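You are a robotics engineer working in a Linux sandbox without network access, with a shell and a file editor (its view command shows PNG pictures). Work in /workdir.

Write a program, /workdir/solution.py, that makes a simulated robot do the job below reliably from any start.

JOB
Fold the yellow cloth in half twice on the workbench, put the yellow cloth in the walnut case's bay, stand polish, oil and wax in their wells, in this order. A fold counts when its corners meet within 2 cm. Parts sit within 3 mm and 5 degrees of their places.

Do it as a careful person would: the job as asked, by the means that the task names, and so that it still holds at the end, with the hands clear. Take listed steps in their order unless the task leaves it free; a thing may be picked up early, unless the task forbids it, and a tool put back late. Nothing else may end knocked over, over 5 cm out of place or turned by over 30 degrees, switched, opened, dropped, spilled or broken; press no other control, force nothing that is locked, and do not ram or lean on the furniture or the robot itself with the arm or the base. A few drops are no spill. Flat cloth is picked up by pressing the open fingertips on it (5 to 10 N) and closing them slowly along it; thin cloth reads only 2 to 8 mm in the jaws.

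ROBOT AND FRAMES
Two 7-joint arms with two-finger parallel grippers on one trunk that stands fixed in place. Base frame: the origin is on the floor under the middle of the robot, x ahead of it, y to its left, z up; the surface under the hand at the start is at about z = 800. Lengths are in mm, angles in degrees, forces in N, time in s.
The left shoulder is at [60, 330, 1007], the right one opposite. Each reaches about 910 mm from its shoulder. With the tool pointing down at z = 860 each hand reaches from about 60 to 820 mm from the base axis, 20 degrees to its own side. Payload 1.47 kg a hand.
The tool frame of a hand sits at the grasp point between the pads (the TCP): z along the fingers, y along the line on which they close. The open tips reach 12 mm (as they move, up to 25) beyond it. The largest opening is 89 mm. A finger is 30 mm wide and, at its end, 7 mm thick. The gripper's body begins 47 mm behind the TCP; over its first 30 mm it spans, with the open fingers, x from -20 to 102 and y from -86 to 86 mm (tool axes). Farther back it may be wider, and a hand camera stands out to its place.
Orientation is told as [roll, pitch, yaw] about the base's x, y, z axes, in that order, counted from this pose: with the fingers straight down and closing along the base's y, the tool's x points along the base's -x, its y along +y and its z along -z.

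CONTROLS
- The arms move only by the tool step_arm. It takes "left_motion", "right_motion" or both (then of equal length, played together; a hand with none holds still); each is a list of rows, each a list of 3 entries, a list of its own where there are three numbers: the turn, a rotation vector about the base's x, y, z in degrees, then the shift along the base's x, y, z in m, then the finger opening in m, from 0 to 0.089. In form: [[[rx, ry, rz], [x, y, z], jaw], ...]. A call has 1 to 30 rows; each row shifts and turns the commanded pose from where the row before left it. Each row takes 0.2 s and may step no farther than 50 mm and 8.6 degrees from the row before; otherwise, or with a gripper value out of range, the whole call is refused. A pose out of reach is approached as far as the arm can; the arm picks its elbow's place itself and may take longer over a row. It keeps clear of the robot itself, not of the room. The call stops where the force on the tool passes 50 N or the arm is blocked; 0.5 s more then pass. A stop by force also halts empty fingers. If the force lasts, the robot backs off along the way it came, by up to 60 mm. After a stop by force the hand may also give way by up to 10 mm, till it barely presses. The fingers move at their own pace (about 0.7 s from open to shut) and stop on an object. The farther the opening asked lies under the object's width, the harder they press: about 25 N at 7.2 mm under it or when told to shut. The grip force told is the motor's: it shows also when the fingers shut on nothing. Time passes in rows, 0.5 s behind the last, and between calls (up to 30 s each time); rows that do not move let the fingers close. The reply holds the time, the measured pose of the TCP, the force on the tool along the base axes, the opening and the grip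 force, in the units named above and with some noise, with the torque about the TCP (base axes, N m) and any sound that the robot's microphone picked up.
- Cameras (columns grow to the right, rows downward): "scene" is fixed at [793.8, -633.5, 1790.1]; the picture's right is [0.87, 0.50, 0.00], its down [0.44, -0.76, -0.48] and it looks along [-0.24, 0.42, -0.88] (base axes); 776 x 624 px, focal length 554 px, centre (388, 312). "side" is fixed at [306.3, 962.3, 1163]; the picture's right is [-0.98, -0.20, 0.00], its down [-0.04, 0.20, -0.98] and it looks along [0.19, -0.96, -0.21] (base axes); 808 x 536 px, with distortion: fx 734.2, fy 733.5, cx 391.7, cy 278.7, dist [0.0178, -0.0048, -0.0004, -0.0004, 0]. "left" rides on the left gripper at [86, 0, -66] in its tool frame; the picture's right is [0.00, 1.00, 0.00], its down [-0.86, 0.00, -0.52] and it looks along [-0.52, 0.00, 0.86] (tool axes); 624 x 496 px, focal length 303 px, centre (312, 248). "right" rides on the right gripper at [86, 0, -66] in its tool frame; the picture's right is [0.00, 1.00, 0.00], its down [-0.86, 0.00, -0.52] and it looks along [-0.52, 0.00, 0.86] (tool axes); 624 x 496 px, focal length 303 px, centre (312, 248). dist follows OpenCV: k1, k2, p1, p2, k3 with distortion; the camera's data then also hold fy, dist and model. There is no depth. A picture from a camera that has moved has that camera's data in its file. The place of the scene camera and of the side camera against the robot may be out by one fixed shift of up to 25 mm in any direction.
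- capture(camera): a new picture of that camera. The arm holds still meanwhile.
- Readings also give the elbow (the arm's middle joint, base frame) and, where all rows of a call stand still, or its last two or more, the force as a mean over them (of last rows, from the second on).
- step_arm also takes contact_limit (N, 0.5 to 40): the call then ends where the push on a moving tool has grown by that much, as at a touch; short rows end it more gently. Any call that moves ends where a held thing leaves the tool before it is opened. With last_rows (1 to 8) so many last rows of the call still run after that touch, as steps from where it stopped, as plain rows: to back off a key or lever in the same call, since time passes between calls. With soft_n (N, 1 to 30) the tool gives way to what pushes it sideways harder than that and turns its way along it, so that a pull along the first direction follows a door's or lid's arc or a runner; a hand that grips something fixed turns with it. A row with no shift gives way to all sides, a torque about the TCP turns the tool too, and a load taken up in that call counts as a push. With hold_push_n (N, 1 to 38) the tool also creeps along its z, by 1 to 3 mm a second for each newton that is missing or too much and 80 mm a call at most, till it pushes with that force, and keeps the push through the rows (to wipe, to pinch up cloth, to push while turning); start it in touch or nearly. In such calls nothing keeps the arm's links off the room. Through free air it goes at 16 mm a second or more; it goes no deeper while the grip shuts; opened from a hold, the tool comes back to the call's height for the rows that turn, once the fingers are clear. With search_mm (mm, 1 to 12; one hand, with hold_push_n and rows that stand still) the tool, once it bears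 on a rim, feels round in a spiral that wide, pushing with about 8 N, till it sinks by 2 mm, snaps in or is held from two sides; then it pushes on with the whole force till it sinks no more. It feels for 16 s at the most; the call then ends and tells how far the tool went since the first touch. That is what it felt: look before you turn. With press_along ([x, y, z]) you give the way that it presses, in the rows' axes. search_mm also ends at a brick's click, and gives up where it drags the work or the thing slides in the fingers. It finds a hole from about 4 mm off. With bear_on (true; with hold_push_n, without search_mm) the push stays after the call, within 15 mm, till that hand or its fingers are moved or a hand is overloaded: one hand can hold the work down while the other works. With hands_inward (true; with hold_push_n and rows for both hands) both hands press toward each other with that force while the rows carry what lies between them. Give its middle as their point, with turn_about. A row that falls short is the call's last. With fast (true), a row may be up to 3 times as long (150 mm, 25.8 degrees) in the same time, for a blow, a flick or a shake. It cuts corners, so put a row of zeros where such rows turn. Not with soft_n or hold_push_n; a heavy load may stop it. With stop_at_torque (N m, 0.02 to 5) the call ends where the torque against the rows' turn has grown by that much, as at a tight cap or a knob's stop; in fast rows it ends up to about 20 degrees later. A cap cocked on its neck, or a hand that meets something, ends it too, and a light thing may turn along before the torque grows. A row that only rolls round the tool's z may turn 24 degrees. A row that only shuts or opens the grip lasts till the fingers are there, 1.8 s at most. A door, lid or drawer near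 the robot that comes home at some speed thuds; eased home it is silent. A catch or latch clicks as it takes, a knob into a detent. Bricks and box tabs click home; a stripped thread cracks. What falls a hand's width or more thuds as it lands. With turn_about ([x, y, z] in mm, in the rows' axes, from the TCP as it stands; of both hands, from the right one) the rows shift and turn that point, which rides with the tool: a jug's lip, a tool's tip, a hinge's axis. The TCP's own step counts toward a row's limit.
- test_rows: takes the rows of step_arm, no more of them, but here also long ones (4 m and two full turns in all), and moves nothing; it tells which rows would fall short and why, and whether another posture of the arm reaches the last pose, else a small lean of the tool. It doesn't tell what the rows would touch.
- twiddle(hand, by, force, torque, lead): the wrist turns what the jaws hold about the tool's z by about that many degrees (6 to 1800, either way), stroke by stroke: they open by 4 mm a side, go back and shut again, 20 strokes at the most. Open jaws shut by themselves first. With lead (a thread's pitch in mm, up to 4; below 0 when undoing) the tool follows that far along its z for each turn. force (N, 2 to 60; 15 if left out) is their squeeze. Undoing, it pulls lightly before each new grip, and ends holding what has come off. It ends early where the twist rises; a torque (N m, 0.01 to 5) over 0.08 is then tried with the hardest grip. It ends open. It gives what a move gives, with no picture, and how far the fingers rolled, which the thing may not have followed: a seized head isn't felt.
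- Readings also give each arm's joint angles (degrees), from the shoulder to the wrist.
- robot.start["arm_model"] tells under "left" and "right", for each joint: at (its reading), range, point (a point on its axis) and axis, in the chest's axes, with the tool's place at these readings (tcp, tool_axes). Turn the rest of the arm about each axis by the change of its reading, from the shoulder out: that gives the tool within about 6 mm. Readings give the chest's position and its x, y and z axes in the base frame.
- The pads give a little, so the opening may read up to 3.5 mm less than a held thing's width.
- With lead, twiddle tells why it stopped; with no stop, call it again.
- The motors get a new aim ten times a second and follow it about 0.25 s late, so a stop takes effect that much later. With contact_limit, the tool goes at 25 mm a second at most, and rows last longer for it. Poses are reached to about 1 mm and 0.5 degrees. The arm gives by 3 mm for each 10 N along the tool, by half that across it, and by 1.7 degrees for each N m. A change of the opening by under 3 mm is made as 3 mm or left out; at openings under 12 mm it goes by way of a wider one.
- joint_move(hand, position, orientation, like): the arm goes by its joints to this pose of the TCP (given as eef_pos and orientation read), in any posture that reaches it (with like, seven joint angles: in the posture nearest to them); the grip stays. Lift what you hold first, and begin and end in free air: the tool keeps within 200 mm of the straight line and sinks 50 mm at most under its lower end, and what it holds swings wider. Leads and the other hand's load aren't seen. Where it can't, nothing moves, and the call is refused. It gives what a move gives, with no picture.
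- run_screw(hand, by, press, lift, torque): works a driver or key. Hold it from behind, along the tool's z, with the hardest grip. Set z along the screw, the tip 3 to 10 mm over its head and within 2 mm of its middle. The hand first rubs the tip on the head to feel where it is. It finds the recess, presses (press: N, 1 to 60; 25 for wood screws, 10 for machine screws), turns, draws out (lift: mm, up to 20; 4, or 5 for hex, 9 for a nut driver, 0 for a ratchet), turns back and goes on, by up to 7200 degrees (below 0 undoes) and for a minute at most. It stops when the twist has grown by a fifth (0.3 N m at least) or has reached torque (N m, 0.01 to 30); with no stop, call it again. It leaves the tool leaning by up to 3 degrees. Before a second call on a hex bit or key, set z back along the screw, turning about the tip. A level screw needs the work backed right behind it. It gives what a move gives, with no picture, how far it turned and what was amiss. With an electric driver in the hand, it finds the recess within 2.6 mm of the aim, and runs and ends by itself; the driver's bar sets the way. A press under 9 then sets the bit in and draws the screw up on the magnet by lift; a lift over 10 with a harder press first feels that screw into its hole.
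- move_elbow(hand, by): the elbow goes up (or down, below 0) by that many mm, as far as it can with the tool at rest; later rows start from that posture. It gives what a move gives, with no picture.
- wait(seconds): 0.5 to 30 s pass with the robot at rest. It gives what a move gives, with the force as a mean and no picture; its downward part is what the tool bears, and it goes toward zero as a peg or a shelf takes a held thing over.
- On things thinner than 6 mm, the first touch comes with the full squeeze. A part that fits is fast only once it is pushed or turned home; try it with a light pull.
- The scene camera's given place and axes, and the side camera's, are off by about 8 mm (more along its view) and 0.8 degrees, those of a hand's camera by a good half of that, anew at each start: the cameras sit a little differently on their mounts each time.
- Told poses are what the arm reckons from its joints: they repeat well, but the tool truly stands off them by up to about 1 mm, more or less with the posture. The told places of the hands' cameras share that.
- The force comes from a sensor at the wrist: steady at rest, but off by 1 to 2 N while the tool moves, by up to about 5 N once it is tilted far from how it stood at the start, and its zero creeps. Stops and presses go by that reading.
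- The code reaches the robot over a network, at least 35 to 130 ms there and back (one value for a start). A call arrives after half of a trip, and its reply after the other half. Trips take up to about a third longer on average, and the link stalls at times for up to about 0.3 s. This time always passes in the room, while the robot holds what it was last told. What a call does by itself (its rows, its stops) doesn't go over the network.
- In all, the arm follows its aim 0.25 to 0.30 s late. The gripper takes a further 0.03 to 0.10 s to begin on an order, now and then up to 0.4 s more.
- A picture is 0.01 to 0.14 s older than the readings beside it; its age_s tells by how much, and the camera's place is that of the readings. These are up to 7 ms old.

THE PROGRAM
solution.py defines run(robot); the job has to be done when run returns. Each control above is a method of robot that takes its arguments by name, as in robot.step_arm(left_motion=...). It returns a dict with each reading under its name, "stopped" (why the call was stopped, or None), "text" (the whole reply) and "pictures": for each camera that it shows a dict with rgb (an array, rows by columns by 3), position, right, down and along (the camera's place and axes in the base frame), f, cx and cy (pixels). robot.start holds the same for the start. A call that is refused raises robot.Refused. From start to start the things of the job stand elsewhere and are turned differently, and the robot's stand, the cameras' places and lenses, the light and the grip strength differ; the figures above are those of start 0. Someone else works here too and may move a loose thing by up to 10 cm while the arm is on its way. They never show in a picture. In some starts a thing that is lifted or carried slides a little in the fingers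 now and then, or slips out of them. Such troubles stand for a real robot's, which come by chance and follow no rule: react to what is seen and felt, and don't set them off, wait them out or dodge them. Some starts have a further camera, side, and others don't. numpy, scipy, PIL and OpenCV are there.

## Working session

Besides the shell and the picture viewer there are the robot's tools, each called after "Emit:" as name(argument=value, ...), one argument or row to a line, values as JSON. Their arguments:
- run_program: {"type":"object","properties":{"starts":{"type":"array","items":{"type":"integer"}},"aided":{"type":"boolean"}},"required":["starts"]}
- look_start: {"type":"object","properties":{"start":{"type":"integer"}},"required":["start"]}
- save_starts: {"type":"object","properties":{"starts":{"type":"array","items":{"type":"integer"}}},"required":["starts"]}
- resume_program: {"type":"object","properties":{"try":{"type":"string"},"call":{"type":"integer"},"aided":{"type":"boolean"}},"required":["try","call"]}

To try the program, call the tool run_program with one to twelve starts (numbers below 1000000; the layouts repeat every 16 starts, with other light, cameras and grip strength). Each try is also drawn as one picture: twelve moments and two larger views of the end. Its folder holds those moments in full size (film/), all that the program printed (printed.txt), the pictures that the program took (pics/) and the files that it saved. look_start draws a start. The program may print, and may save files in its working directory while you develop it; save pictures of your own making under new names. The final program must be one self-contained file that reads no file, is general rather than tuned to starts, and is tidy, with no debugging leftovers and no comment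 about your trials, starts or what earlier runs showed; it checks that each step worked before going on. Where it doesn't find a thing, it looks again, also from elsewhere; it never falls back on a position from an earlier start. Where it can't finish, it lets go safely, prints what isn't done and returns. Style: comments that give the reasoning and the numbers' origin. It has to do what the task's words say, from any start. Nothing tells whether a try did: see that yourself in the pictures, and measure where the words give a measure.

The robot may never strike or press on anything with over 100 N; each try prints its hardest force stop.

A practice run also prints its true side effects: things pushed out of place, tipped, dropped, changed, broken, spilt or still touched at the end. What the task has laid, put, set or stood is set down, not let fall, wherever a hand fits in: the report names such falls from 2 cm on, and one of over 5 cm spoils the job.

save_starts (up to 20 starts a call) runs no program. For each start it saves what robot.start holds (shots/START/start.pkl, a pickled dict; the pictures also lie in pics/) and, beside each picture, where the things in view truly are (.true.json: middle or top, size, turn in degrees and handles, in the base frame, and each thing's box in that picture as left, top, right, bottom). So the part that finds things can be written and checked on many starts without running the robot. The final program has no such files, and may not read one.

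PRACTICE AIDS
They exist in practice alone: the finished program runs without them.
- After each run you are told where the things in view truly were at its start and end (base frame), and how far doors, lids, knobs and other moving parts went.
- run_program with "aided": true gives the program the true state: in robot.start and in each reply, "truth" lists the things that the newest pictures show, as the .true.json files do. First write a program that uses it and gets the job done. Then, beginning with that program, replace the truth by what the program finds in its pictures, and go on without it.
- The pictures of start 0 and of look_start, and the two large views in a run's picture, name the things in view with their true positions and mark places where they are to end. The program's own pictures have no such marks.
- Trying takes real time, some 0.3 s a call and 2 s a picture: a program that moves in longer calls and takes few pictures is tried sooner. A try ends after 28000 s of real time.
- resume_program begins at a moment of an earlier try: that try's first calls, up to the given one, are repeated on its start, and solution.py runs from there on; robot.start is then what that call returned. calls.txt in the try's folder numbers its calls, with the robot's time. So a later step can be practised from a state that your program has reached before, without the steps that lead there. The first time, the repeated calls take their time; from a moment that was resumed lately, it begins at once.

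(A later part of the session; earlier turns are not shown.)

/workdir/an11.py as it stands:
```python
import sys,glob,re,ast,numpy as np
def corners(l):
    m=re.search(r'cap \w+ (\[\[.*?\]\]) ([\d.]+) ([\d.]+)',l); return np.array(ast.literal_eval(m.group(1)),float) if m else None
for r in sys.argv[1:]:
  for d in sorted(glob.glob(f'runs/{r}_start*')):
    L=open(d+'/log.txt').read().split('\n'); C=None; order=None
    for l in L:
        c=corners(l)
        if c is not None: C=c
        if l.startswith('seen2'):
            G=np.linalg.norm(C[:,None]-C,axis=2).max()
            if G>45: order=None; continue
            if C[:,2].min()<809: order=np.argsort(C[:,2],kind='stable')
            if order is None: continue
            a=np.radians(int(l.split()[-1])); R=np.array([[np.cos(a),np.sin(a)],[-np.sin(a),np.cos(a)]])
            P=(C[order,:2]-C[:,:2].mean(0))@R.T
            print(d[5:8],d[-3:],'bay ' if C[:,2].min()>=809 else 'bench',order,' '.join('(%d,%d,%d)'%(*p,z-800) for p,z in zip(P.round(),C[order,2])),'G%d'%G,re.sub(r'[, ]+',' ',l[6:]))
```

Emit:
run_program(
  starts=[196,197,198,199,200,201,202,203,204,205,206,207],
  aided=true,
)

```text
start 196: the program ran to its end; ended at 537 s after 224 calls; force stops 0; side effects: none; picture: runs/059_start196/film.png
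truly, at the start (base frame, mm): yellow cloth middle [609.0, 487.0, 821.0], its own corners [[653.0, 499.0, 801.0], [613.0, 612.0, 801.0], [661.0, 513.0, 827.0], [551.0, 401.0, 801.0]], 21% lying open; workbench top [510.0, 170.0, 802.0], turned -90.0 degrees; walnut case's bay top [617.0, -36.0, 812.0], turned -89.0 degrees; walnut case middle [618.0, -76.0, 818.0], turned -89.0 degrees; guitar polish bottle middle [695.0, -270.0, 854.0], turned -85.0 degrees; fretboard oil bottle middle [620.0, -271.0, 846.0], turned -82.0 degrees; fret wax tin middle [545.0, -273.0, 822.0], turned -89.0 degrees; drill chuck middle [700.0, -600.0, 1132.0], turned to -0.2 degrees (shut 0.0, open 360.0); plywood board middle [678.0, -601.0, 977.0], turned -90.0 degrees; grip mat middle [685.0, -615.0, 972.0], its own corners [[552.0, -410.0, 972.0], [552.0, -811.0, 972.0], [760.0, -823.0, 972.0], [850.0, -410.0, 972.0]], 100% lying open; drill press table middle [695.0, -606.0, 954.0], slid to 0.0 (shut 0.0, open 40.0); drill quill middle [700.0, -600.0, 1240.0], slid to 48.6 (shut 0.0, open 60.0); guitar neck middle [702.0, -863.0, 996.0], turned -90.0 degrees
truly, at the end (base frame, mm): yellow cloth middle [334.0, 278.0, 804.0], its own corners [[316.0, 420.0, 813.0], [460.0, 257.0, 810.0], [277.0, 79.0, 814.0], [454.0, 307.0, 804.0]], 47% lying open; workbench top [510.0, 170.0, 802.0], turned -90.0 degrees; walnut case's bay top [618.0, -36.0, 812.0], turned -89.0 degrees; walnut case middle [618.0, -76.0, 818.0], turned -89.0 degrees; guitar polish bottle middle [695.0, -270.0, 854.0], turned -85.0 degrees; fretboard oil bottle middle [620.0, -271.0, 846.0], turned -82.0 degrees; fret wax tin middle [545.0, -273.0, 822.0], turned -89.0 degrees; vise jaw middle [258.0, 780.0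, 858.0], slid to 80.0 (shut 0.0, open 90.0); vise handle middle [171.0, 780.0, 840.0], turned to 7200.0 degrees (shut 0.0, open 8100.0)
truly, parts that move: drill chuck turns from 0 (shut) to 360 (open) degrees: -0.2 at the start, -0.2 to -0.2 on the way, -0.2 at the end; drill press table slides from 0 (shut) to 40 (open) mm: 0 at the start, 0 to 0 on the way, 0 at the end; drill quill slides from 0 (shut) to 60 (open) mm: 48.6 at the start, 48.6 to 48.6 on the way, 48.6 at the end; right bench drawer slides from 0 (shut) to 340 (open) mm: 0 at the start, 0 to 0 on the way, 0 at the end; left bench drawer slides from 0 (shut) to 340 (open) mm: 0 at the start, 0 to 0 on the way, 0 at the end; vise jaw slides from 0 (shut) to 90 (open) mm: 80 at the start, 80 to 80 on the way, 80 at the end; vise handle turns from 0 (shut) to 8100 (open) degrees: 7200 at the start, 7200 to 7200 on the way, 7200 at the end

start 197: the program ran to its end; ended at 548 s after 231 calls; force stops 0; side effects: none; picture: runs/059_start197/film.png
truly, at the start (base frame, mm): yellow cloth middle [669.0, 200.0, 817.0], its own corners [[698.0, 209.0, 801.0], [650.0, 285.0, 801.0], [712.0, 264.0, 805.0], [630.0, 132.0, 811.0]], 22% lying open; workbench top [510.0, -130.0, 802.0], turned -90.0 degrees; walnut case's bay top [622.0, -310.0, 812.0], turned -91.0 degrees; walnut case middle [621.0, -350.0, 818.0], turned -91.0 degrees; guitar polish bottle middle [692.0, -546.0, 854.0], turned -87.0 degrees; fretboard oil bottle middle [617.0, -545.0, 846.0], turned -84.0 degrees; fret wax tin middle [542.0, -545.0, 822.0], turned -91.0 degrees; left bench drawer middle [472.0, 100.0, 678.0], slid to 0.0 (shut 0.0, open 340.0)
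truly, at the end (base frame, mm): yellow cloth middle [557.0, 6.0, 807.0], its own corners [[610.0, -191.0, 804.0], [446.0, 13.0, 801.0], [634.0, 188.0, 813.0], [481.0, 5.0, 803.0]], 46% lying open; workbench top [510.0, -130.0, 802.0], turned -90.0 degrees; walnut case's bay top [622.0, -310.0, 812.0], turned -91.0 degrees; walnut case middle [622.0, -350.0, 818.0], turned -91.0 degrees; guitar polish bottle middle [693.0, -546.0, 854.0], turned -87.0 degrees; fretboard oil bottle middle [618.0, -545.0, 846.0], turned -84.0 degrees; fret wax tin middle [543.0, -545.0, 822.0], turned -91.0 degrees; vise jaw middle [258.0, 480.0, 858.0], slid to 80.0 (shut 0.0, open 90.0); vise handle middle [171.0, 480.0, 840.0], turned to 7200.0 degrees (shut 0.0, open 8100.0)
truly, parts that move: left bench drawer slides from 0 (shut) to 340 (open) mm: 0 at the start, 0 to 0 on the way, 0 at the end; vise jaw slides from 0 (shut) to 90 (open) mm: 80 at the start, 80 to 80 on the way, 80 at the end; vise handle turns from 0 (shut) to 8100 (open) degrees: 7200 at the start, 7200 to 7200 on the way, 7200 at the end; right bench drawer slides from 0 (shut) to 340 (open) mm: 0 at the start, 0 to 0 on the way, 0 at the end

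start 198: the program ran to its end; ended at 711 s after 290 calls; force stops 0; side effects: none; picture: runs/059_start198/film.png
truly, at the start (base frame, mm): yellow cloth middle [651.0, 343.0, 819.0], its own corners [[699.0, 365.0, 801.0], [617.0, 427.0, 801.0], [708.0, 338.0, 812.0], [635.0, 221.0, 805.0]], 21% lying open; workbench top [510.0, 20.0, 802.0], turned -90.0 degrees; walnut case's bay top [614.0, -183.0, 812.0], turned -90.0 degrees; walnut case middle [614.0, -223.0, 818.0], turned -90.0 degrees; guitar polish bottle middle [688.0, -417.0, 854.0], turned -86.0 degrees; fretboard oil bottle middle [613.0, -418.0, 846.0], turned -83.0 degrees; fret wax tin middle [538.0, -418.0, 822.0], turned -90.0 degrees; drill chuck middle [700.0, -750.0, 1132.0], turned to -0.2 degrees (shut 0.0, open 360.0); drill quill middle [700.0, -750.0, 1240.0], slid to 48.6 (shut 0.0, open 60.0); plywood board middle [678.0, -751.0, 977.0], turned -91.0 degrees; grip mat middle [685.0, -765.0, 972.0], its own corners [[552.0, -560.0, 972.0], [552.0, -961.0, 972.0], [760.0, -974.0, 972.0], [850.0, -560.0, 972.0]], 100% lying open
truly, at the end (base frame, mm): yellow cloth middle [402.0, 155.0, 812.0], its own corners [[358.0, 248.0, 801.0], [344.0, 85.0, 801.0], [414.0, -6.0, 814.0], [442.0, 94.0, 801.0]], 40% lying open; workbench top [510.0, 20.0, 802.0], turned -90.0 degrees; walnut case's bay top [614.0, -183.0, 812.0], turned -90.0 degrees; walnut case middle [615.0, -223.0, 818.0], turned -90.0 degrees; guitar polish bottle middle [689.0, -418.0, 854.0], turned -86.0 degrees; fretboard oil bottle middle [614.0, -418.0, 846.0], turned -83.0 degrees; fret wax tin middle [539.0, -418.0, 822.0], turned -90.0 degrees; vise jaw middle [258.0, 630.0, 858.0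], slid to 80.0 (shut 0.0, open 90.0); vise handle middle [171.0, 630.0, 840.0], turned to 7200.0 degrees (shut 0.0, open 8100.0); oil bottle cap middle [670.0, 720.0, 943.0], turned -80.0 degrees
truly, parts that move: drill chuck turns from 0 (shut) to 360 (open) degrees: -0.2 at the start, -0.2 to -0.2 on the way, -0.2 at the end; drill quill slides from 0 (shut) to 60 (open) mm: 48.6 at the start, 48.6 to 48.6 on the way, 48.6 at the end; left bench drawer slides from 0 (shut) to 340 (open) mm: 0 at the start, 0 to 0 on the way, 0 at the end; right bench drawer slides from 0 (shut) to 340 (open) mm: 0 at the start, 0 to 0 on the way, 0 at the end; vise jaw slides from 0 (shut) to 90 (open) mm: 80 at the start, 80 to 80 on the way, 80 at the end; vise handle turns from 0 (shut) to 8100 (open) degrees: 7200 at the start, 7200 to 7200 on the way, 7200 at the end

start 199: the program ran to its end; ended at 534 s after 226 calls; force stops 0; side effects: none; picture: runs/059_start199/film.png
truly, at the start (base frame, mm): yellow cloth middle [602.0, 224.0, 819.0], its own corners [[644.0, 247.0, 801.0], [580.0, 339.0, 801.0], [634.0, 304.0, 816.0], [589.0, 79.0, 804.0]], 26% lying open; workbench top [510.0, -80.0, 802.0], turned -90.0 degrees; walnut case's bay top [617.0, -268.0, 812.0], turned -91.0 degrees; walnut case middle [617.0, -308.0, 818.0], turned -91.0 degrees; guitar polish bottle middle [687.0, -504.0, 854.0], turned -87.0 degrees; fretboard oil bottle middle [612.0, -503.0, 846.0], turned -84.0 degrees; fret wax tin middle [537.0, -502.0, 822.0], turned -91.0 degrees; black neck bolt middle [794.0, 30.0, 840.0], turned -99.0 degrees; mahogany trial block middle [794.0, 30.0, 818.0], turned -99.0 degrees; cardboard sheet middle [679.0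, -229.0, 802.0], turned -90.0 degrees; steel threaded insert middle [764.0, -360.0, 810.0], turned -71.0 degrees; long hex key middle [763.0, -496.0, 814.0], turned -13.0 degrees
truly, at the end (base frame, mm): yellow cloth middle [439.0, 143.0, 810.0], its own corners [[374.0, 22.0, 833.0], [445.0, 100.0, 802.0], [514.0, 215.0, 805.0], [383.0, 77.0, 800.0]], 30% lying open; workbench top [510.0, -80.0, 802.0], turned -90.0 degrees; walnut case's bay top [617.0, -268.0, 812.0], turned -91.0 degrees; walnut case middle [617.0, -308.0, 818.0], turned -91.0 degrees; guitar polish bottle middle [687.0, -504.0, 854.0], turned -87.0 degrees; fretboard oil bottle middle [612.0, -503.0, 846.0], turned -84.0 degrees; fret wax tin middle [537.0, -502.0, 822.0], turned -91.0 degrees; vise jaw middle [258.0, 530.0, 858.0], slid to 80.0 (shut 0.0, open 90.0); vise handle middle [171.0, 530.0, 840.0], turned to 7200.0 degrees (shut 0.0, open 8100.0); oil bottle cap middle [670.0, 620.0, 943.0], turned -80.0 degrees
truly, parts that move: vise jaw slides from 0 (shut) to 90 (open) mm: 80 at the start, 80 to 80 on the way, 80 at the end; vise handle turns from 0 (shut) to 8100 (open) degrees: 7200 at the start, 7200 to 7200 on the way, 7200 at the end

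start 200: the program ran to its end; ended at 547 s after 228 calls; force stops 0; side effects: none; picture: runs/059_start200/film.png
truly, at the start (base frame, mm): yellow cloth middle [575.0, 291.0, 822.0], its own corners [[617.0, 304.0, 801.0], [558.0, 395.0, 801.0], [597.0, 330.0, 832.0], [554.0, 180.0, 805.0]], 23% lying open; workbench top [460.0, -30.0, 802.0], turned -90.0 degrees; walnut case's bay top [564.0, -243.0, 812.0], turned -91.0 degrees; walnut case middle [563.0, -283.0, 818.0], turned -91.0 degrees; guitar polish bottle middle [631.0, -479.0, 854.0], turned -88.0 degrees; fretboard oil bottle middle [556.0, -477.0, 846.0], turned -85.0 degrees; fret wax tin middle [481.0, -475.0, 822.0], turned -91.0 degrees; plywood board middle [628.0, -801.0, 977.0], turned -90.0 degrees; grip mat middle [635.0, -815.0, 972.0], its own corners [[502.0, -610.0, 972.0], [502.0, -1011.0, 972.0], [710.0, -1023.0, 972.0], [800.0, -610.0, 972.0]], 100% lying open; drill chuck middle [650.0, -800.0, 1132.0], turned to -0.2 degrees (shut 0.0, open 360.0); drill press table middle [645.0, -806.0, 954.0], slid to 0.0 (shut 0.0, open 40.0); drill quill middle [650.0, -800.0, 1240.0], slid to 48.6 (shut 0.0, open 60.0)
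truly, at the end (base frame, mm): yellow cloth middle [383.0, 124.0, 813.0], its own corners [[429.0, 114.0, 801.0], [407.0, 279.0, 801.0], [423.0, 146.0, 804.0], [288.0, -37.0, 801.0]], 45% lying open; workbench top [460.0, -30.0, 802.0], turned -90.0 degrees; walnut case's bay top [564.0, -243.0, 812.0], turned -92.0 degrees; walnut case middle [563.0, -283.0, 818.0], turned -92.0 degrees; guitar polish bottle middle [631.0, -479.0, 854.0], turned -88.0 degrees; fretboard oil bottle middle [556.0, -477.0, 846.0], turned -85.0 degrees; fret wax tin middle [481.0, -476.0, 822.0], turned -92.0 degrees; vise jaw middle [208.0, 580.0, 858.0], slid to 80.0 (shut 0.0, open 90.0); vise handle middle [121.0, 580.0, 840.0], turned to 7200.0 degrees (shut 0.0, open 8100.0); oil bottle cap middle [620.0, 670.0, 943.0], turned -80.0 degrees; finishing oil bottle middle [620.0, 670.0, 874.0], turned -80.0 degrees
truly, parts that move: drill chuck turns from 0 (shut) to 360 (open) degrees: -0.2 at the start, -0.2 to -0.2 on the way, -0.2 at the end; drill press table slides from 0 (shut) to 40 (open) mm: 0 at the start, 0 to 0 on the way, 0 at the end; drill quill slides from 0 (shut) to 60 (open) mm: 48.6 at the start, 48.6 to 48.6 on the way, 48.6 at the end; left bench drawer slides from 0 (shut) to 340 (open) mm: 0 at the start, 0 to 0 on the way, 0 at the end; right bench drawer slides from 0 (shut) to 340 (open) mm: 0 at the start, 0 to 0 on the way, 0 at the end; vise jaw slides from 0 (shut) to 90 (open) mm: 80 at the start, 80 to 80 on the way, 80 at the end; vise handle turns from 0 (shut) to 8100 (open) degrees: 7200 at the start, 7200 to 7200 on the way, 7200 at the end

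start 201: the program ran to its end; ended at 681 s after 293 calls; force stops 0; side effects: none; picture: runs/059_start201/film.png
truly, at the start (base frame, mm): yellow cloth middle [680.0, 196.0, 823.0], its own corners [[731.0, 216.0, 801.0], [656.0, 312.0, 801.0], [735.0, 246.0, 824.0], [640.0, 72.0, 805.0]], 21% lying open; workbench top [560.0, -130.0, 802.0], turned -90.0 degrees; walnut case's bay top [659.0, -322.0, 812.0], turned -92.0 degrees; walnut case middle [657.0, -362.0, 818.0], turned -92.0 degrees; guitar polish bottle middle [724.0, -559.0, 854.0], turned -88.0 degrees; fretboard oil bottle middle [649.0, -557.0, 846.0], turned -85.0 degrees; fret wax tin middle [574.0, -555.0, 822.0], turned -92.0 degrees; black neck bolt middle [841.0, -28.0, 840.0], turned -100.0 degrees; cardboard sheet middle [721.0, -284.0, 802.0], turned -91.0 degrees; mahogany trial block middle [841.0, -28.0, 818.0], turned -100.0 degrees
truly, at the end (base frame, mm): yellow cloth middle [451.0, 96.0, 812.0], its own corners [[371.0, 105.0, 801.0], [413.0, 97.0, 801.0], [500.0, 40.0, 801.0], [372.0, 89.0, 801.0]], 20% lying open; workbench top [560.0, -130.0, 802.0], turned -90.0 degrees; walnut case's bay top [659.0, -323.0, 812.0], turned -92.0 degrees; walnut case middle [658.0, -363.0, 818.0], turned -92.0 degrees; guitar polish bottle middle [725.0, -560.0, 854.0], turned -88.0 degrees; fretboard oil bottle middle [650.0, -557.0, 846.0], turned -85.0 degrees; fret wax tin middle [575.0, -555.0, 822.0], turned -92.0 degrees; vise jaw middle [308.0, 480.0, 858.0], slid to 80.0 (shut 0.0, open 90.0); vise handle middle [221.0, 480.0, 840.0], turned to 7200.0 degrees (shut 0.0, open 8100.0)
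truly, parts that move: vise jaw slides from 0 (shut) to 90 (open) mm: 80 at the start, 80 to 80 on the way, 80 at the end; vise handle turns from 0 (shut) to 8100 (open) degrees: 7200 at the start, 7200 to 7200 on the way, 7200 at the end

start 202: the program ran to its end; ended at 578 s after 248 calls; force stops 0; side effects: none; picture: runs/059_start202/film.png
truly, at the start (base frame, mm): yellow cloth middle [561.0, 266.0, 823.0], its own corners [[610.0, 275.0, 801.0], [569.0, 387.0, 801.0], [623.0, 303.0, 808.0], [513.0, 222.0, 801.0]], 22% lying open; workbench top [460.0, -30.0, 802.0], turned -90.0 degrees; walnut case's bay top [572.0, -240.0, 812.0], turned -90.0 degrees; walnut case middle [572.0, -280.0, 818.0], turned -90.0 degrees; guitar polish bottle middle [645.0, -475.0, 854.0], turned -87.0 degrees; fretboard oil bottle middle [570.0, -475.0, 846.0], turned -84.0 degrees; fret wax tin middle [495.0, -475.0, 822.0], turned -90.0 degrees; plywood board middle [628.0, -801.0, 977.0], turned -91.0 degrees; drill chuck middle [650.0, -800.0, 1132.0], turned to -0.2 degrees (shut 0.0, open 360.0); grip mat middle [635.0, -815.0, 972.0], its own corners [[502.0, -610.0, 972.0], [502.0, -1011.0, 972.0], [710.0, -1024.0, 972.0], [800.0, -610.0, 972.0]], 100% lying open; drill press table middle [645.0, -806.0, 954.0], slid to 0.0 (shut 0.0, open 40.0); drill quill middle [650.0, -800.0, 1240.0], slid to 48.6 (shut 0.0, open 60.0)
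truly, at the end (base frame, mm): yellow cloth middle [348.0, 195.0, 811.0], its own corners [[279.0, 169.0, 801.0], [312.0, 246.0, 801.0], [275.0, 193.0, 801.0], [277.0, 178.0, 802.0]], 16% lying open; workbench top [460.0, -30.0, 802.0], turned -90.0 degrees; walnut case's bay top [573.0, -240.0, 812.0], turned -90.0 degrees; walnut case middle [573.0, -280.0, 818.0], turned -90.0 degrees; guitar polish bottle middle [645.0, -475.0, 854.0], turned -87.0 degrees; fretboard oil bottle middle [570.0, -475.0, 846.0], turned -84.0 degrees; fret wax tin middle [495.0, -475.0, 822.0], turned -90.0 degrees; vise jaw middle [208.0, 580.0, 858.0], slid to 80.0 (shut 0.0, open 90.0); vise handle middle [121.0, 580.0, 840.0], turned to 7200.0 degrees (shut 0.0, open 8100.0); finishing oil bottle middle [620.0, 670.0, 874.0], turned -80.0 degrees
truly, parts that move: drill chuck turns from 0 (shut) to 360 (open) degrees: -0.2 at the start, -0.2 to -0.2 on the way, -0.2 at the end; drill press table slides from 0 (shut) to 40 (open) mm: 0 at the start, 0 to 0 on the way, 0 at the end; drill quill slides from 0 (shut) to 60 (open) mm: 48.6 at the start, 48.6 to 48.6 on the way, 48.6 at the end; left bench drawer slides from 0 (shut) to 340 (open) mm: 0 at the start, 0 to 0 on the way, 0 at the end; right bench drawer slides from 0 (shut) to 340 (open) mm: 0 at the start, 0 to 0 on the way, 0 at the end; vise jaw slides from 0 (shut) to 90 (open) mm: 80 at the start, 80 to 80 on the way, 80 at the end; vise handle turns from 0 (shut) to 8100 (open) degrees: 7200 at the start, 7200 to 7200 on the way, 7200 at the end

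start 203: the program ran to its end; ended at 529 s after 222 calls; force stops 0; side effects: none; picture: runs/059_start203/film.png
truly, at the start (base frame, mm): yellow cloth middle [626.0, 340.0, 820.0], its own corners [[664.0, 367.0, 801.0], [594.0, 449.0, 811.0], [676.0, 392.0, 819.0], [563.0, 245.0, 804.0]], 24% lying open; workbench top [510.0, 20.0, 802.0], turned -90.0 degrees; walnut case's bay top [627.0, -177.0, 812.0], turned -91.0 degrees; walnut case middle [626.0, -217.0, 818.0], turned -91.0 degrees; guitar polish bottle middle [694.0, -414.0, 854.0], turned -88.0 degrees; fretboard oil bottle middle [619.0, -412.0, 846.0], turned -85.0 degrees; fret wax tin middle [544.0, -410.0, 822.0], turned -91.0 degrees; plywood board middle [678.0, -751.0, 977.0], turned -91.0 degrees; grip mat middle [685.0, -765.0, 972.0], its own corners [[552.0, -560.0, 972.0], [552.0, -961.0, 972.0], [760.0, -974.0, 972.0], [850.0, -560.0, 972.0]], 100% lying open; drill chuck middle [700.0, -750.0, 1132.0], turned to -0.2 degrees (shut 0.0, open 360.0); drill press table middle [695.0, -757.0, 954.0], slid to 0.0 (shut 0.0, open 40.0); drill quill middle [700.0, -750.0, 1240.0], slid to 48.6 (shut 0.0, open 60.0)
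truly, at the end (base frame, mm): yellow cloth middle [325.0, 189.0, 807.0], its own corners [[396.0, 368.0, 801.0], [372.0, 206.0, 807.0], [338.0, -18.0, 802.0], [319.0, 227.0, 813.0]], 29% lying open; workbench top [510.0, 20.0, 802.0], turned -90.0 degrees; walnut case's bay top [628.0, -177.0, 812.0], turned -92.0 degrees; walnut case middle [627.0, -217.0, 818.0], turned -92.0 degrees; guitar polish bottle middle [694.0, -414.0, 854.0], turned -88.0 degrees; fretboard oil bottle middle [619.0, -412.0, 846.0], turned -85.0 degrees; fret wax tin middle [544.0, -410.0, 822.0], turned -92.0 degrees; vise jaw middle [258.0, 630.0, 858.0], slid to 80.0 (shut 0.0, open 90.0); vise handle middle [171.0, 630.0, 840.0], turned to 7200.0 degrees (shut 0.0, open 8100.0)
truly, parts that move: drill chuck turns from 0 (shut) to 360 (open) degrees: -0.2 at the start, -0.2 to -0.2 on the way, -0.2 at the end; drill press table slides from 0 (shut) to 40 (open) mm: 0 at the start, 0 to 0 on the way, 0 at the end; drill quill slides from 0 (shut) to 60 (open) mm: 48.6 at the start, 48.6 to 48.6 on the way, 48.6 at the end; left bench drawer slides from 0 (shut) to 340 (open) mm: 0 at the start, 0 to 0 on the way, 0 at the end; right bench drawer slides from 0 (shut) to 340 (open) mm: 0 at the start, 0 to 0 on the way, 0 at the end; vise jaw slides from 0 (shut) to 90 (open) mm: 80 at the start, 80 to 80 on the way, 80 at the end; vise handle turns from 0 (shut) to 8100 (open) degrees: 7200 at the start, 7200 to 7200 on the way, 7200 at the end

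start 204: the program ran to its end; ended at 683 s after 283 calls; force stops 0; side effects: none; picture: runs/059_start204/film.png
truly, at the start (base frame, mm): yellow cloth middle [585.0, 186.0, 826.0], its own corners [[636.0, 189.0, 801.0], [589.0, 273.0, 801.0], [632.0, 197.0, 840.0], [557.0, 75.0, 805.0]], 20% lying open; workbench top [460.0, -130.0, 802.0], turned -90.0 degrees; walnut case's bay top [570.0, -317.0, 812.0], turned -91.0 degrees; walnut case middle [570.0, -357.0, 818.0], turned -91.0 degrees; guitar polish bottle middle [641.0, -553.0, 854.0], turned -87.0 degrees; fretboard oil bottle middle [566.0, -552.0, 846.0], turned -84.0 degrees; fret wax tin middle [491.0, -551.0, 822.0], turned -91.0 degrees; cardboard sheet middle [632.0, -278.0, 802.0], turned -90.0 degrees; black neck bolt middle [747.0, -19.0, 840.0], turned -99.0 degrees; mahogany trial block middle [747.0, -19.0, 818.0], turned -99.0 degrees; steel threaded insert middle [717.0, -409.0, 810.0], turned -71.0 degrees; brass threaded insert middle [748.0, -324.0, 810.0], turned -71.0 degrees; long hex key middle [717.0, -545.0, 814.0], turned -13.0 degrees; pencil middle [770.0, -189.0, 808.0], turned -83.0 degrees
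truly, at the end (base frame, mm): yellow cloth middle [350.0, 98.0, 810.0], its own corners [[352.0, 8.0, 801.0], [283.0, 90.0, 800.0], [278.0, 67.0, 803.0], [274.0, 73.0, 803.0]], 22% lying open; workbench top [460.0, -130.0, 802.0], turned -90.0 degrees; walnut case's bay top [571.0, -317.0, 812.0], turned -91.0 degrees; walnut case middle [571.0, -357.0, 818.0], turned -91.0 degrees; guitar polish bottle middle [641.0, -553.0, 854.0], turned -87.0 degrees; fretboard oil bottle middle [566.0, -552.0, 846.0], turned -84.0 degrees; fret wax tin middle [491.0, -551.0, 822.0], turned -91.0 degrees; vise jaw middle [208.0, 480.0, 858.0], slid to 80.0 (shut 0.0, open 90.0); vise handle middle [121.0, 480.0, 840.0], turned to 7200.0 degrees (shut 0.0, open 8100.0); oil bottle cap middle [620.0, 570.0, 943.0], turned -80.0 degrees; finishing oil bottle middle [620.0, 570.0, 874.0], turned -80.0 degrees
truly, parts that move: vise jaw slides from 0 (shut) to 90 (open) mm: 80 at the start, 80 to 80 on the way, 80 at the end; vise handle turns from 0 (shut) to 8100 (open) degrees: 7200 at the start, 7200 to 7200 on the way, 7200 at the end

start 205: the program ran to its end; ended at 526 s after 224 calls; force stops 0; side effects: none; picture: runs/059_start205/film.png
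truly, at the start (base frame, mm): yellow cloth middle [637.0, 355.0, 818.0], its own corners [[681.0, 365.0, 801.0], [628.0, 442.0, 801.0], [701.0, 376.0, 816.0], [593.0, 258.0, 805.0]], 19% lying open; workbench top [510.0, 20.0, 802.0], turned -90.0 degrees; walnut case's bay top [615.0, -166.0, 812.0], turned -93.0 degrees; walnut case middle [613.0, -206.0, 818.0], turned -93.0 degrees; guitar polish bottle middle [675.0, -405.0, 854.0], turned -90.0 degrees; fretboard oil bottle middle [600.0, -401.0, 846.0], turned -87.0 degrees; fret wax tin middle [525.0, -396.0, 822.0], turned -93.0 degrees; plywood board middle [678.0, -751.0, 977.0], turned -91.0 degrees; drill chuck middle [700.0, -750.0, 1132.0], turned to -0.2 degrees (shut 0.0, open 360.0); grip mat middle [685.0, -765.0, 972.0], its own corners [[552.0, -560.0, 972.0], [552.0, -961.0, 972.0], [760.0, -974.0, 972.0], [850.0, -560.0, 972.0]], 100% lying open; drill quill middle [700.0, -750.0, 1240.0], slid to 48.6 (shut 0.0, open 60.0); drill press table middle [695.0, -757.0, 954.0], slid to 0.0 (shut 0.0, open 40.0)
truly, at the end (base frame, mm): yellow cloth middle [399.0, 126.0, 807.0], its own corners [[362.0, 0.0, 814.0], [293.0, 268.0, 801.0], [566.0, 217.0, 805.0], [383.0, 10.0, 827.0]], 56% lying open; workbench top [510.0, 20.0, 802.0], turned -90.0 degrees; walnut case's bay top [615.0, -166.0, 812.0], turned -93.0 degrees; walnut case middle [613.0, -206.0, 818.0], turned -93.0 degrees; guitar polish bottle middle [675.0, -405.0, 854.0], turned -90.0 degrees; fretboard oil bottle middle [600.0, -400.0, 846.0], turned -87.0 degrees; fret wax tin middle [525.0, -396.0, 822.0], turned -93.0 degrees; vise jaw middle [258.0, 630.0, 858.0], slid to 80.0 (shut 0.0, open 90.0); vise handle middle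 [171.0, 630.0, 840.0], turned to 7200.0 degrees (shut 0.0, open 8100.0)
truly, parts that move: drill chuck turns from 0 (shut) to 360 (open) degrees: -0.2 at the start, -0.2 to -0.2 on the way, -0.2 at the end; drill quill slides from 0 (shut) to 60 (open) mm: 48.6 at the start, 48.6 to 48.6 on the way, 48.6 at the end; drill press table slides from 0 (shut) to 40 (open) mm: 0 at the start, 0 to 0 on the way, 0 at the end; left bench drawer slides from 0 (shut) to 340 (open) mm: 0 at the start, 0 to 0 on the way, 0 at the end; vise jaw slides from 0 (shut) to 90 (open) mm: 80 at the start, 80 to 80 on the way, 80 at the end; vise handle turns from 0 (shut) to 8100 (open) degrees: 7200 at the start, 7200 to 7200 on the way, 7200 at the end

start 206: the program ran to its end; ended at 697 s after 278 calls; force stops 0; side effects: none; picture: runs/059_start206/film.png
truly, at the start (base frame, mm): yellow cloth middle [618.0, 313.0, 825.0], its own corners [[671.0, 320.0, 801.0], [614.0, 402.0, 801.0], [674.0, 351.0, 827.0], [574.0, 215.0, 806.0]], 19% lying open; workbench top [510.0, 20.0, 802.0], turned -90.0 degrees; walnut case's bay top [604.0, -192.0, 812.0], turned -93.0 degrees; walnut case middle [602.0, -232.0, 818.0], turned -93.0 degrees; guitar polish bottle middle [666.0, -430.0, 854.0], turned -89.0 degrees; fretboard oil bottle middle [592.0, -427.0, 846.0], turned -86.0 degrees; fret wax tin middle [517.0, -424.0, 822.0], turned -93.0 degrees; left bench drawer middle [472.0, 250.0, 678.0], slid to 0.0 (shut 0.0, open 340.0)
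truly, at the end (base frame, mm): yellow cloth middle [412.0, 128.0, 810.0], its own corners [[390.0, 57.0, 800.0], [363.0, 247.0, 803.0], [302.0, 68.0, 801.0], [463.0, -6.0, 809.0]], 44% lying open; workbench top [510.0, 20.0, 802.0], turned -90.0 degrees; walnut case's bay top [605.0, -193.0, 812.0], turned -93.0 degrees; walnut case middle [603.0, -233.0, 818.0], turned -93.0 degrees; guitar polish bottle middle [667.0, -431.0, 854.0], turned -89.0 degrees; fretboard oil bottle middle [592.0, -427.0, 846.0], turned -86.0 degrees; fret wax tin middle [517.0, -424.0, 822.0], turned -93.0 degrees; vise jaw middle [258.0, 630.0, 858.0], slid to 80.0 (shut 0.0, open 90.0); vise handle middle [171.0, 630.0, 840.0], turned to 7200.0 degrees (shut 0.0, open 8100.0); oil bottle cap middle [670.0, 720.0, 943.0], turned -80.0 degrees
truly, parts that move: left bench drawer slides from 0 (shut) to 340 (open) mm: 0 at the start, 0 to 0 on the way, 0 at the end; vise jaw slides from 0 (shut) to 90 (open) mm: 80 at the start, 80 to 80 on the way, 80 at the end; vise handle turns from 0 (shut) to 8100 (open) degrees: 7200 at the start, 7200 to 7200 on the way, 7200 at the end

start 207: the program ran to its end; ended at 588 s after 251 calls; force stops 0; side effects: none; picture: runs/059_start207/film.png
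truly, at the start (base frame, mm): yellow cloth middle [593.0, 286.0, 818.0], its own corners [[627.0, 301.0, 801.0], [558.0, 373.0, 801.0], [647.0, 325.0, 804.0], [567.0, 175.0, 808.0]], 20% lying open; workbench top [460.0, -30.0, 802.0], turned -90.0 degrees; walnut case's bay top [558.0, -211.0, 812.0], turned -92.0 degrees; walnut case middle [557.0, -251.0, 818.0], turned -92.0 degrees; guitar polish bottle middle [625.0, -448.0, 854.0], turned -88.0 degrees; fretboard oil bottle middle [550.0, -446.0, 846.0], turned -85.0 degrees; fret wax tin middle [475.0, -444.0, 822.0], turned -92.0 degrees; long hex key middle [701.0, -441.0, 814.0], turned -14.0 degrees; steel threaded insert middle [704.0, -305.0, 810.0], turned -72.0 degrees; right bench drawer middle [421.0, -380.0, 678.0], slid to 0.0 (shut 0.0, open 340.0); cardboard sheet middle [620.0, -173.0, 802.0], turned -91.0 degrees; left bench drawer middle [422.0, 200.0, 678.0], slid to 0.0 (shut 0.0, open 340.0); black neck bolt middle [739.0, 84.0, 840.0], turned -100.0 degrees; brass threaded insert middle [736.0, -221.0, 810.0], turned -72.0 degrees; mahogany trial block middle [739.0, 84.0, 818.0], turned -100.0 degrees; plywood board middle [628.0, -801.0, 977.0], turned -91.0 degrees
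truly, at the end (base frame, mm): yellow cloth middle [309.0, -31.0, 810.0], its own corners [[254.0, 48.0, 801.0], [327.0, -39.0, 800.0], [185.0, -89.0, 807.0], [257.0, 62.0, 801.0]], 32% lying open; workbench top [460.0, -30.0, 802.0], turned -90.0 degrees; walnut case's bay top [559.0, -212.0, 812.0], turned -92.0 degrees; walnut case middle [558.0, -251.0, 818.0], turned -92.0 degrees; guitar polish bottle middle [625.0, -448.0, 854.0], turned -88.0 degrees; fretboard oil bottle middle [550.0, -446.0, 846.0], turned -85.0 degrees; fret wax tin middle [475.0, -444.0, 822.0], turned -92.0 degrees; vise jaw middle [208.0, 580.0, 858.0], slid to 80.0 (shut 0.0, open 90.0); vise handle middle [121.0, 580.0, 840.0], turned to 7200.0 degrees (shut 0.0, open 8100.0); left bench drawer middle [422.0, 200.0, 678.0], slid to 0.0 (shut 0.0, open 340.0)
truly, parts that move: right bench drawer slides from 0 (shut) to 340 (open) mm: 0 at the start, 0 to 0 on the way, 0 at the end; left bench drawer slides from 0 (shut) to 340 (open) mm: 0 at the start, 0 to 0 on the way, 0 at the end; vise jaw slides from 0 (shut) to 90 (open) mm: 80 at the start, 80 to 80 on the way, 80 at the end; vise handle turns from 0 (shut) to 8100 (open) degrees: 7200 at the start, 7200 to 7200 on the way, 7200 at the end
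```

```bash
cd /workdir; python3 an9.py 059 | cut -c1-200
```

```text
196 
   t156 S1 [285 144 292 144] [3 0 1 1] [2 0 4 4] 0 g(3,-3)(4,2) 
      M2 5,50 U2.8 26|2.8 26 S2 [139 153 152 140] [2 3 0 3] [8 4 6 2] -2 G16 top23 REJEC 
        NEATEN S4.5 26|3.1 26 DT S2 [138 155 159 131] [5 12 0 2] [5 7 20 3] 1 G32 top24 REJEC 
        CARRY S3.1 26|10.9 26 DT STOWED S2 [146 153 163 132] [1 17 2 5] [1 7 22 6] 5 G39 top41 REJEC TAKEO 
   t368 S1 [292 147 294 142] [2 1 2 0] [8 0 5 4] 0 g(-1,-1)(0,0) 
      M2 5,50 U2.0 27|2.8 27 S2 [144 189 144 139] [4 16 24 20] [1 12 21 0] -1 G102 top28 REJEC
197 
   t322 S1 [290 140 295 148] [3 1 2 1] [0 1 5 6] 0 g(-2,-3)(-3,6) 
      M2 5,50 U2.3 27|2.7 28 S2 [142 148 161 144] [3 1 0 1] [6 5 4 15] -4 G22 top28 REJEC 
        NEATEN S6.5 23|4.6 18 DT S2 [144 149 163 141] [2 3 1 8] [1 9 3 19] -2 G22 top28 REJEC 
        CARRY
198 
   t247 S1 [290 142 296 147] [2 0 2 1] [1 1 3 6] 0 g(0,-3)(1,5) 
      M2 5,46 U2.7 22|3.4 9 S2 [139 146 149 143] [2 1 1 0] [1 6 6 2] -1 G74 top27 
        NEATEN S3.4 23|4.9 2 DT S2 [143 142 147 145] [1 6 1 0] [0 8 3 2] -1 G23 top22 
        CARRY S4.9 3|5.3 14 DT STOWED S2 [145 139 148 134] [2 3 1 1] [0 5 7 3] 0 G17 top35 TAKEO 
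   t563 S1 [292 143 298 142] [4 0 2 0] [1 0 6 5] -1 g(4,-7)(-2,13) 
      M2 3,50 U3.0 7|2.7 22 S2 [130 155 151 143] [2 1 0 2] [1 6 4 7] -5 G72 top21 REJEC 
        NEATEN S3.4 22|4.9 23 DT S2 [134 146 154 141] [2 2 0 0] [3 1 5 3] 3 G26 top19 
        CARRY S6.5 11|5.7 14 DT STOWED S2 [138 146 156 140] [4 2 1 2] [5 1 6 3] 2 G26 top31 REJEC TAKEO
199 
   t138 S1 [294 143 290 145] [1 0 1 0] [10 1 1 5] -1 g(2,-3)(-2,5) 
      M2 3,50 U2.9 27|0.4 27 TAKEB 
   t327 S1 [290 143 295 144] [1 2 2 1] [1 11 4 4] 0 g(-1,-9)(2,7) 
      M2 3,50 U9.6 26|2.9 28 S2 [141 173 160 142] [3 26 27 3] [4 6 34 1] 1 G60 top28 REJEC
200 
   t157 S1 [288 144 297 145] [2 0 3 0] [1 1 8 6] 0 g(1,-2)(3,14) 
      M2 3,50 U2.4 5|2.4 28 S2 [146 177 148 156] [2 36 29 31] [6 5 34 14] 0 G71 top26 REJEC 
   t423 S1 [286 142 298 147] [4 1 2 1] [1 1 5 6] 0 g(2,-4)(-1,3) 
      M2 5,50 U2.4 28|1.9 27 S2 [140 152 141 147] [4 3 2 6] [9 8 3 2] -1 G28 top29 
        NEATEN S3.1 27|2.9 8 DT S2 [135 138 177 151] [5 6 2 22] [4 2 5 29] -1 G32 top26 REJEC 
        CARRY
201 
   t181 S1 [290 143 295 145] [2 0 3 2] [0 0 4 8] 0 g(1,0)(-6,9) 
      M2 5,50 U2.8 28|1.7 27 S2 [133 151 151 138] [5 1 1 1] [1 6 2 10] -12 G17 top25 REJEC 
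        NEATEN S4.5 27|2.8 27 DT S2 [140 147 156 135] [4 2 0 3] [4 7 3 10] 0 G17 top32 REJEC 
        CARRY S9.5 25|2.8 28 DT STOWED S2 [142 142 167 142] [7 2 19 23] [13 3 12 24] 9 G34 top43 REJEC TAKEO 
   t532 S1 [289 147 292 137] [2 1 1 0] [6 1 5 8] -1 g(11,-5)(-4,7) 
      M2 3,46 U2.8 5|3.6 6 S2 [143 150 145 147] [1 1 2 2] [3 7 5 8] -1 G15 top19 
        NEATEN S3.6 27|2.8 27 DT S2 [138 143 149 146] [5 2 1 3] [3 10 2 14] 2 G36 top27 REJEC 
        CARRY S9.5 24|2.5 28 DF STOWED S2 [140 149 155 151] [3 11 2 2] [7 1 15 7] 0 G44 top41 REJEC TAKEO
202 
   t133 S1 [286 143 291 144] [4 0 3 1] [0 2 3 7] -1 g(3,-1)(2,1) 
      M2 3,50 U2.8 28|4.4 7 S2 [138 150 159 143] [1 0 0 1] [3 3 8 4] 0 G22 top16 REJEC 
        NEATEN S3.7 7|2.8 27 DT S2 [143 144 147 142] [0 4 1 1] [1 4 3 4] -2 G11 top15 
        CARRY S4.4 17|3.9 28 DT STOWED S2 [146 141 142 131] [2 2 3 1] [4 5 7 2] -1 G24 top38 REJEC TAKEO 
   t424 S1 [294 145 292 143] [1 0 2 1] [7 1 0 6] -1 g(-1,-7)(-2,2) 
      M2 5,50 U2.8 27|2.3 27 S2 [137 147 150 147] [2 0 1 1] [2 1 7 8] -1 G19 top19 
        NEATEN S4.4 28|7.6 14 DT S2 [138 144 150 138] [0 1 1 2] [1 3 9 7] 3 G24 top19 
        CARRY S10.3 25|3.9 27 DT STOWED S2 [143 140 147 124] [1 0 1 6] [9 1 6 3] -1 G21 top43 REJEC TAKEO
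203 
   t150 S1 [294 143 294 145] [1 0 1 1] [1 11 2 3] 1 g(0,-4)(-2,6) 
      M2 3,46 U3.7 4|3.9 7 S2 [143 148 146 146] [0 0 0 0] [1 4 1 1] 0 G15 top16 
        NEATEN S3.7 6|7.6 17 DT S2 [138 146 155 138] [1 1 1 1] [1 6 8 5] -1 G13 top16 
        CARRY S10.3 25|4.8 27 DT STOWED S2 [144 159 157 103] [2 7 15 35] [3 2 25 0] -1 G36 top39 REJEC TAKEO
204 
   t534 S1 [290 144 293 143] [3 0 1 1] [1 0 4 5] 0 g(2,-6)(0,2) 
      M2 3,50 U2.0 27|1.7 28 S2 [140 152 159 142] [9 1 1 3] [11 16 3 15] -7 G16 top27 REJEC 
        NEATEN S4.1 27|2.7 28 DF S2 [135 149 158 134] [7 5 2 1] [7 11 9 9] -3 G18 top30 REJEC 
        CARRY S2.7 28|7.5 25 DT STOWED S2 [137 149 157 140] [8 1 4 0] [9 6 13 4] -2 G36 top37 REJEC TAKEO
205 
   t155 S1 [288 143 297 142] [4 1 1 0] [1 2 4 7] -1 g(3,-4)(1,5) 
      M2 3,50 U3.4 3|2.7 28 S2 [137 151 156 138] [2 1 1 1] [7 5 3 6] 0 G17 top27 REJEC 
        NEATEN S4.2 27|3.4 8 DF S2 [139 143 159 144] [1 2 1 2] [7 3 3 13] 8 G17 top25 REJEC 
        CARRY S4.6 27|6.1 21 DT STOWED S2 [145 132 164 144] [6 1 1 1] [11 4 2 16] -1 G20 top35 REJEC TAKEO 
   t433 S1 [282 144 307 143] [3 1 3 1] [2 0 8 8] 0 g(6,-15)(1,11) REJEC
206 
   t242 S1 [289 144 299 145] [1 0 1 2] [1 2 10 3] 0 g(-13,-22)(7,10) REJEC 
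   t548 S1 [293 143 294 144] [1 2 1 1] [7 12 4 7] -2 g(-13,-14)(2,2) 
      M2 5,46 U3.6 2|2.9 20 S2 [139 148 148 145] [0 0 0 1] [0 3 5 6] 0 G22 top19 
        NEATEN S4.7 21|3.9 20 DT S2 [139 146 152 143] [20 1 1 29] [3 6 2 18] 0 G38 top24 REJEC 
        CARRY S11.7 19|3.9 21 DT STOWED S2 [142 148 146 133] [3 2 1 5] [2 3 6 11] -5 G48 top41 REJEC TAKEO
207 
   t214 S1 [290 145 295 145] [2 0 2 1] [0 1 7 5] 0 g(1,0)(-2,1) 
      M2 5,50 U4.1 5|3.0 28 S2 [141 149 150 149] [2 0 1 2] [4 4 4 4] 0 G14 top18 
        NEATEN S4.4 27|3.0 7 DT S2 [142 154 146 144] [1 3 1 0] [1 7 3 4] -5 G16 top16 
        CARRY S4.4 27|6.7 18 DT STOWED S2 [141 152 154 131] [3 6 1 4] [3 8 10 4] 1 G21 top32 REJEC TAKEO 
   t523 S1 [291 145 295 143] [3 1 2 3] [0 0 5 6] 0 g(-1,-3)(1,1) 
      M2 3,46 U1.9 28|1.5 28 S2 [213 176 240 168] [20 27 19 24] [9 60 0 59] -40 G167 top32 REJEC
```

```bash
cd /workdir && cat lab.py; python3 an11.py 059 | cut -c5-130
```

```text
import sys,glob,re,cv2,numpy as np,mont
def shots(d):
    """list of (file, preceding tags, following lines)"""
    L=open(d+'/log.txt').read().split('\n'); out=[]; k=0; tag=''; cap=None
    for i,l in enumerate(L):
        if ' cap ' in l: cap=l
        if l.startswith(('FOLD1','FOLD2','SMOOTHED','PRESSED','STOWED','CARRY','TAKEOUT','AGAIN','REJECT','ROUND','SMOOTHING','TUG')): tag=l.split()[0]
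        if l.startswith('  dist'):
            out.append((d+'/L%02d.png'%k,tag,L[i+1],cap)); k+=1; tag=''
    return out
if __name__=='__main__':
    run,tags,cols,sc=sys.argv[1],sys.argv[2].split(','),int(sys.argv[3]),float(sys.argv[4]); crop=int(sys.argv[5])
    ims=[];lab=[]
    for d in sorted(glob.glob(f'runs/{run}_*')):
        if len(sys.argv)>6 and d.split('start')[1] not in sys.argv[6:]: continue
        for f,tag,nxt,cap in shots(d):
            if tag in tags:
                im=cv2.imread(f); ims.append(im[crop:431-crop,crop:431-crop]); lab.append(d[-3:]+'.'+f[-6:-4]+tag[0])
    mont.mont(ims,cols,'v/a.png',sc,lab)
196 bench [1 2 3 0] (10,3,1) (-2,-6,1) (-6,0,3) (-2,4,4) G16 [139 153 152 140] [2 3 0 3] [8 4 6 2] -2
196 bench [0 1 2 3] (14,16,1) (-2,-2,1) (-5,-6,1) (-8,-8,4) G32 [138 155 159 131] [5 12 0 2] [5 7 20 3] 1
196 bay  [0 1 2 3] (20,20,13) (-7,-7,12) (-6,-5,13) (-7,-7,17) G39 [146 153 163 132] [1 17 2 5] [1 7 22 6] 5
197 bench [1 0 2 3] (11,-8,0) (-1,-5,1) (-7,7,1) (-3,6,1) G22 [142 148 161 144] [3 1 0 1] [6 5 4 15] -4
197 bench [1 0 2 3] (7,-11,0) (1,-7,1) (-5,9,1) (-3,8,1) G22 [144 149 163 141] [2 3 1 8] [1 9 3 19] -2
198 bench [1 2 0 3] (8,1,1) (-5,8,1) (4,6,3) (-7,-14,7) G23 [143 142 147 145] [1 6 1 0] [0 8 3 2] -1
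198 bay  [1 2 0 3] (1,-2,12) (-4,1,13) (8,6,16) (-5,-6,19) G17 [145 139 148 134] [2 3 1 1] [0 5 7 3] 0
198 bench [2 3 1 0] (-3,12,1) (13,-9,1) (-4,-1,10) (-5,-1,12) G26 [134 146 154 141] [2 2 0 0] [3 1 5 3] 3
198 bay  [2 3 1 0] (-4,6,15) (11,9,12) (-3,-7,23) (-4,-7,25) G26 [138 146 156 140] [4 2 1 2] [5 1 6 3] 2
200 bench [0 2 3 1] (9,0,1) (-5,12,1) (-3,-16,1) (-2,4,3) G28 [140 152 141 147] [4 3 2 6] [9 8 3 2] -1
200 bench [0 2 3 1] (-3,-10,1) (2,17,1) (-4,-15,1) (5,7,3) G32 [135 138 177 151] [5 6 2 22] [4 2 5 29] -1
201 bench [0 3 1 2] (-4,3,1) (9,6,1) (-4,-6,2) (-1,-3,3) G17 [133 151 151 138] [5 1 1 1] [1 6 2 10] -12
201 bench [0 3 1 2] (-8,5,1) (-7,0,1) (8,-2,3) (7,-3,6) G17 [140 147 156 135] [4 2 0 3] [4 7 3 10] 0
201 bay  [0 3 1 2] (-14,0,12) (-4,18,13) (-1,-13,19) (19,-4,18) G34 [142 142 167 142] [7 2 19 23] [13 3 12 24] 9
201 bench [0 2 3 1] (-4,3,1) (10,0,1) (-4,-3,1) (-2,-1,3) G15 [143 150 145 147] [1 1 2 2] [3 7 5 8] -1
201 bench [2 3 0 1] (-6,-24,1) (-3,10,1) (-3,6,2) (11,8,3) G36 [138 143 149 146] [5 2 1 3] [3 10 2 14] 2
201 bay  [2 3 0 1] (-8,-3,14) (-12,-5,21) (-8,-5,20) (28,12,13) G44 [140 149 155 151] [3 11 2 2] [7 1 15 7] 0
202 bench [0 1 2 3] (-6,-6,1) (0,7,1) (10,8,1) (-4,-8,9) G22 [138 150 159 143] [1 0 0 1] [3 3 8 4] 0
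202 bench [1 2 0 3] (-3,2,1) (-1,1,1) (0,0,3) (3,-3,8) G11 [143 144 147 142] [0 4 1 1] [1 4 3 4] -2
202 bay  [1 2 0 3] (4,7,12) (-13,-5,12) (0,-2,12) (9,1,20) G24 [146 141 142 131] [2 2 3 1] [4 5 7 2] -1
202 bench [0 3 2 1] (6,6,1) (-3,-2,1) (-4,0,3) (0,-3,17) G19 [137 147 150 147] [2 0 1 1] [2 1 7 8] -1
202 bench [0 2 3 1] (-6,0,1) (-4,-2,2) (-5,-4,2) (14,6,14) G24 [138 144 150 138] [0 1 1 2] [1 3 9 7] 3
202 bay  [0 2 3 1] (-4,1,12) (-3,-2,15) (-3,-3,14) (11,4,27) G21 [143 140 147 124] [1 0 1 6] [9 1 6 3] -1
203 bench [3 2 1 0] (11,0,1) (-4,0,2) (-4,0,3) (-2,0,5) G15 [143 148 146 146] [0 0 0 0] [1 4 1 1] 0
203 bench [3 2 1 0] (0,-5,1) (-2,0,2) (-2,0,3) (5,6,5) G13 [138 146 155 138] [1 1 1 1] [1 6 8 5] -1
203 bay  [3 2 1 0] (-9,-17,21) (-2,0,14) (0,4,14) (11,13,17) G36 [144 159 157 103] [2 7 15 35] [3 2 25 0] -1
204 bench [0 2 3 1] (9,-2,1) (-5,7,1) (-6,-7,2) (2,3,3) G16 [140 152 159 142] [9 1 1 3] [11 16 3 15] -7
204 bench [0 2 3 1] (3,-1,1) (0,8,1) (-7,-9,3) (4,1,4) G18 [135 149 158 134] [7 5 2 1] [7 11 9 9] -3
204 bay  [0 2 3 1] (-3,8,12) (-2,14,12) (-12,-5,15) (17,-16,16) G36 [137 149 157 140] [8 1 4 0] [9 6 13 4] -2
205 bench [2 3 1 0] (-5,4,1) (10,6,1) (-3,-6,2) (-1,-4,3) G17 [137 151 156 138] [2 1 1 1] [7 5 3 6] 0
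205 bench [3 2 1 0] (-4,5,1) (-4,8,2) (-2,-10,3) (10,-2,4) G17 [139 143 159 144] [1 2 1 2] [7 3 3 13] 8
205 bay  [3 2 1 0] (-1,7,12) (-3,9,14) (-5,-11,15) (9,-6,17) G20 [145 132 164 144] [6 1 1 1] [11 4 2 16] -1
206 bench [0 3 2 1] (7,6,1) (-8,2,2) (-7,2,8) (8,-12,10) G22 [139 148 148 145] [0 0 0 1] [0 3 5 6] 0
206 bench [0 3 2 1] (-11,5,1) (-12,8,6) (4,1,7) (19,-15,10) G38 [139 146 152 143] [20 1 1 29] [3 6 2 18] 0
207 bench [0 2 3 1] (-4,0,1) (10,3,1) (-3,-2,1) (-2,0,3) G14 [141 149 150 149] [2 0 1 2] [4 4 4 4] 0
207 bench [2 3 0 1] (5,1,1) (-6,-4,2) (-8,0,3) (8,2,3) G16 [142 154 146 144] [1 3 1 0] [1 7 3 4] -5
207 bay  [2 3 0 1] (-4,-3,13) (-4,-4,15) (-5,-3,16) (13,9,13) G21 [141 152 154 131] [3 6 1 4] [3 8 10 4] 1
```

```bash
cd /workdir && sed -i "s/'FOLD1','FOLD2',/'FOLD1','FOLD2','NEATEN',/" lab.py && python3 lab.py 059 FOLD2,NEATEN,STOWED 9 0.85 110 196 201 202 203 205 206 207
```

```text
(no output)
```

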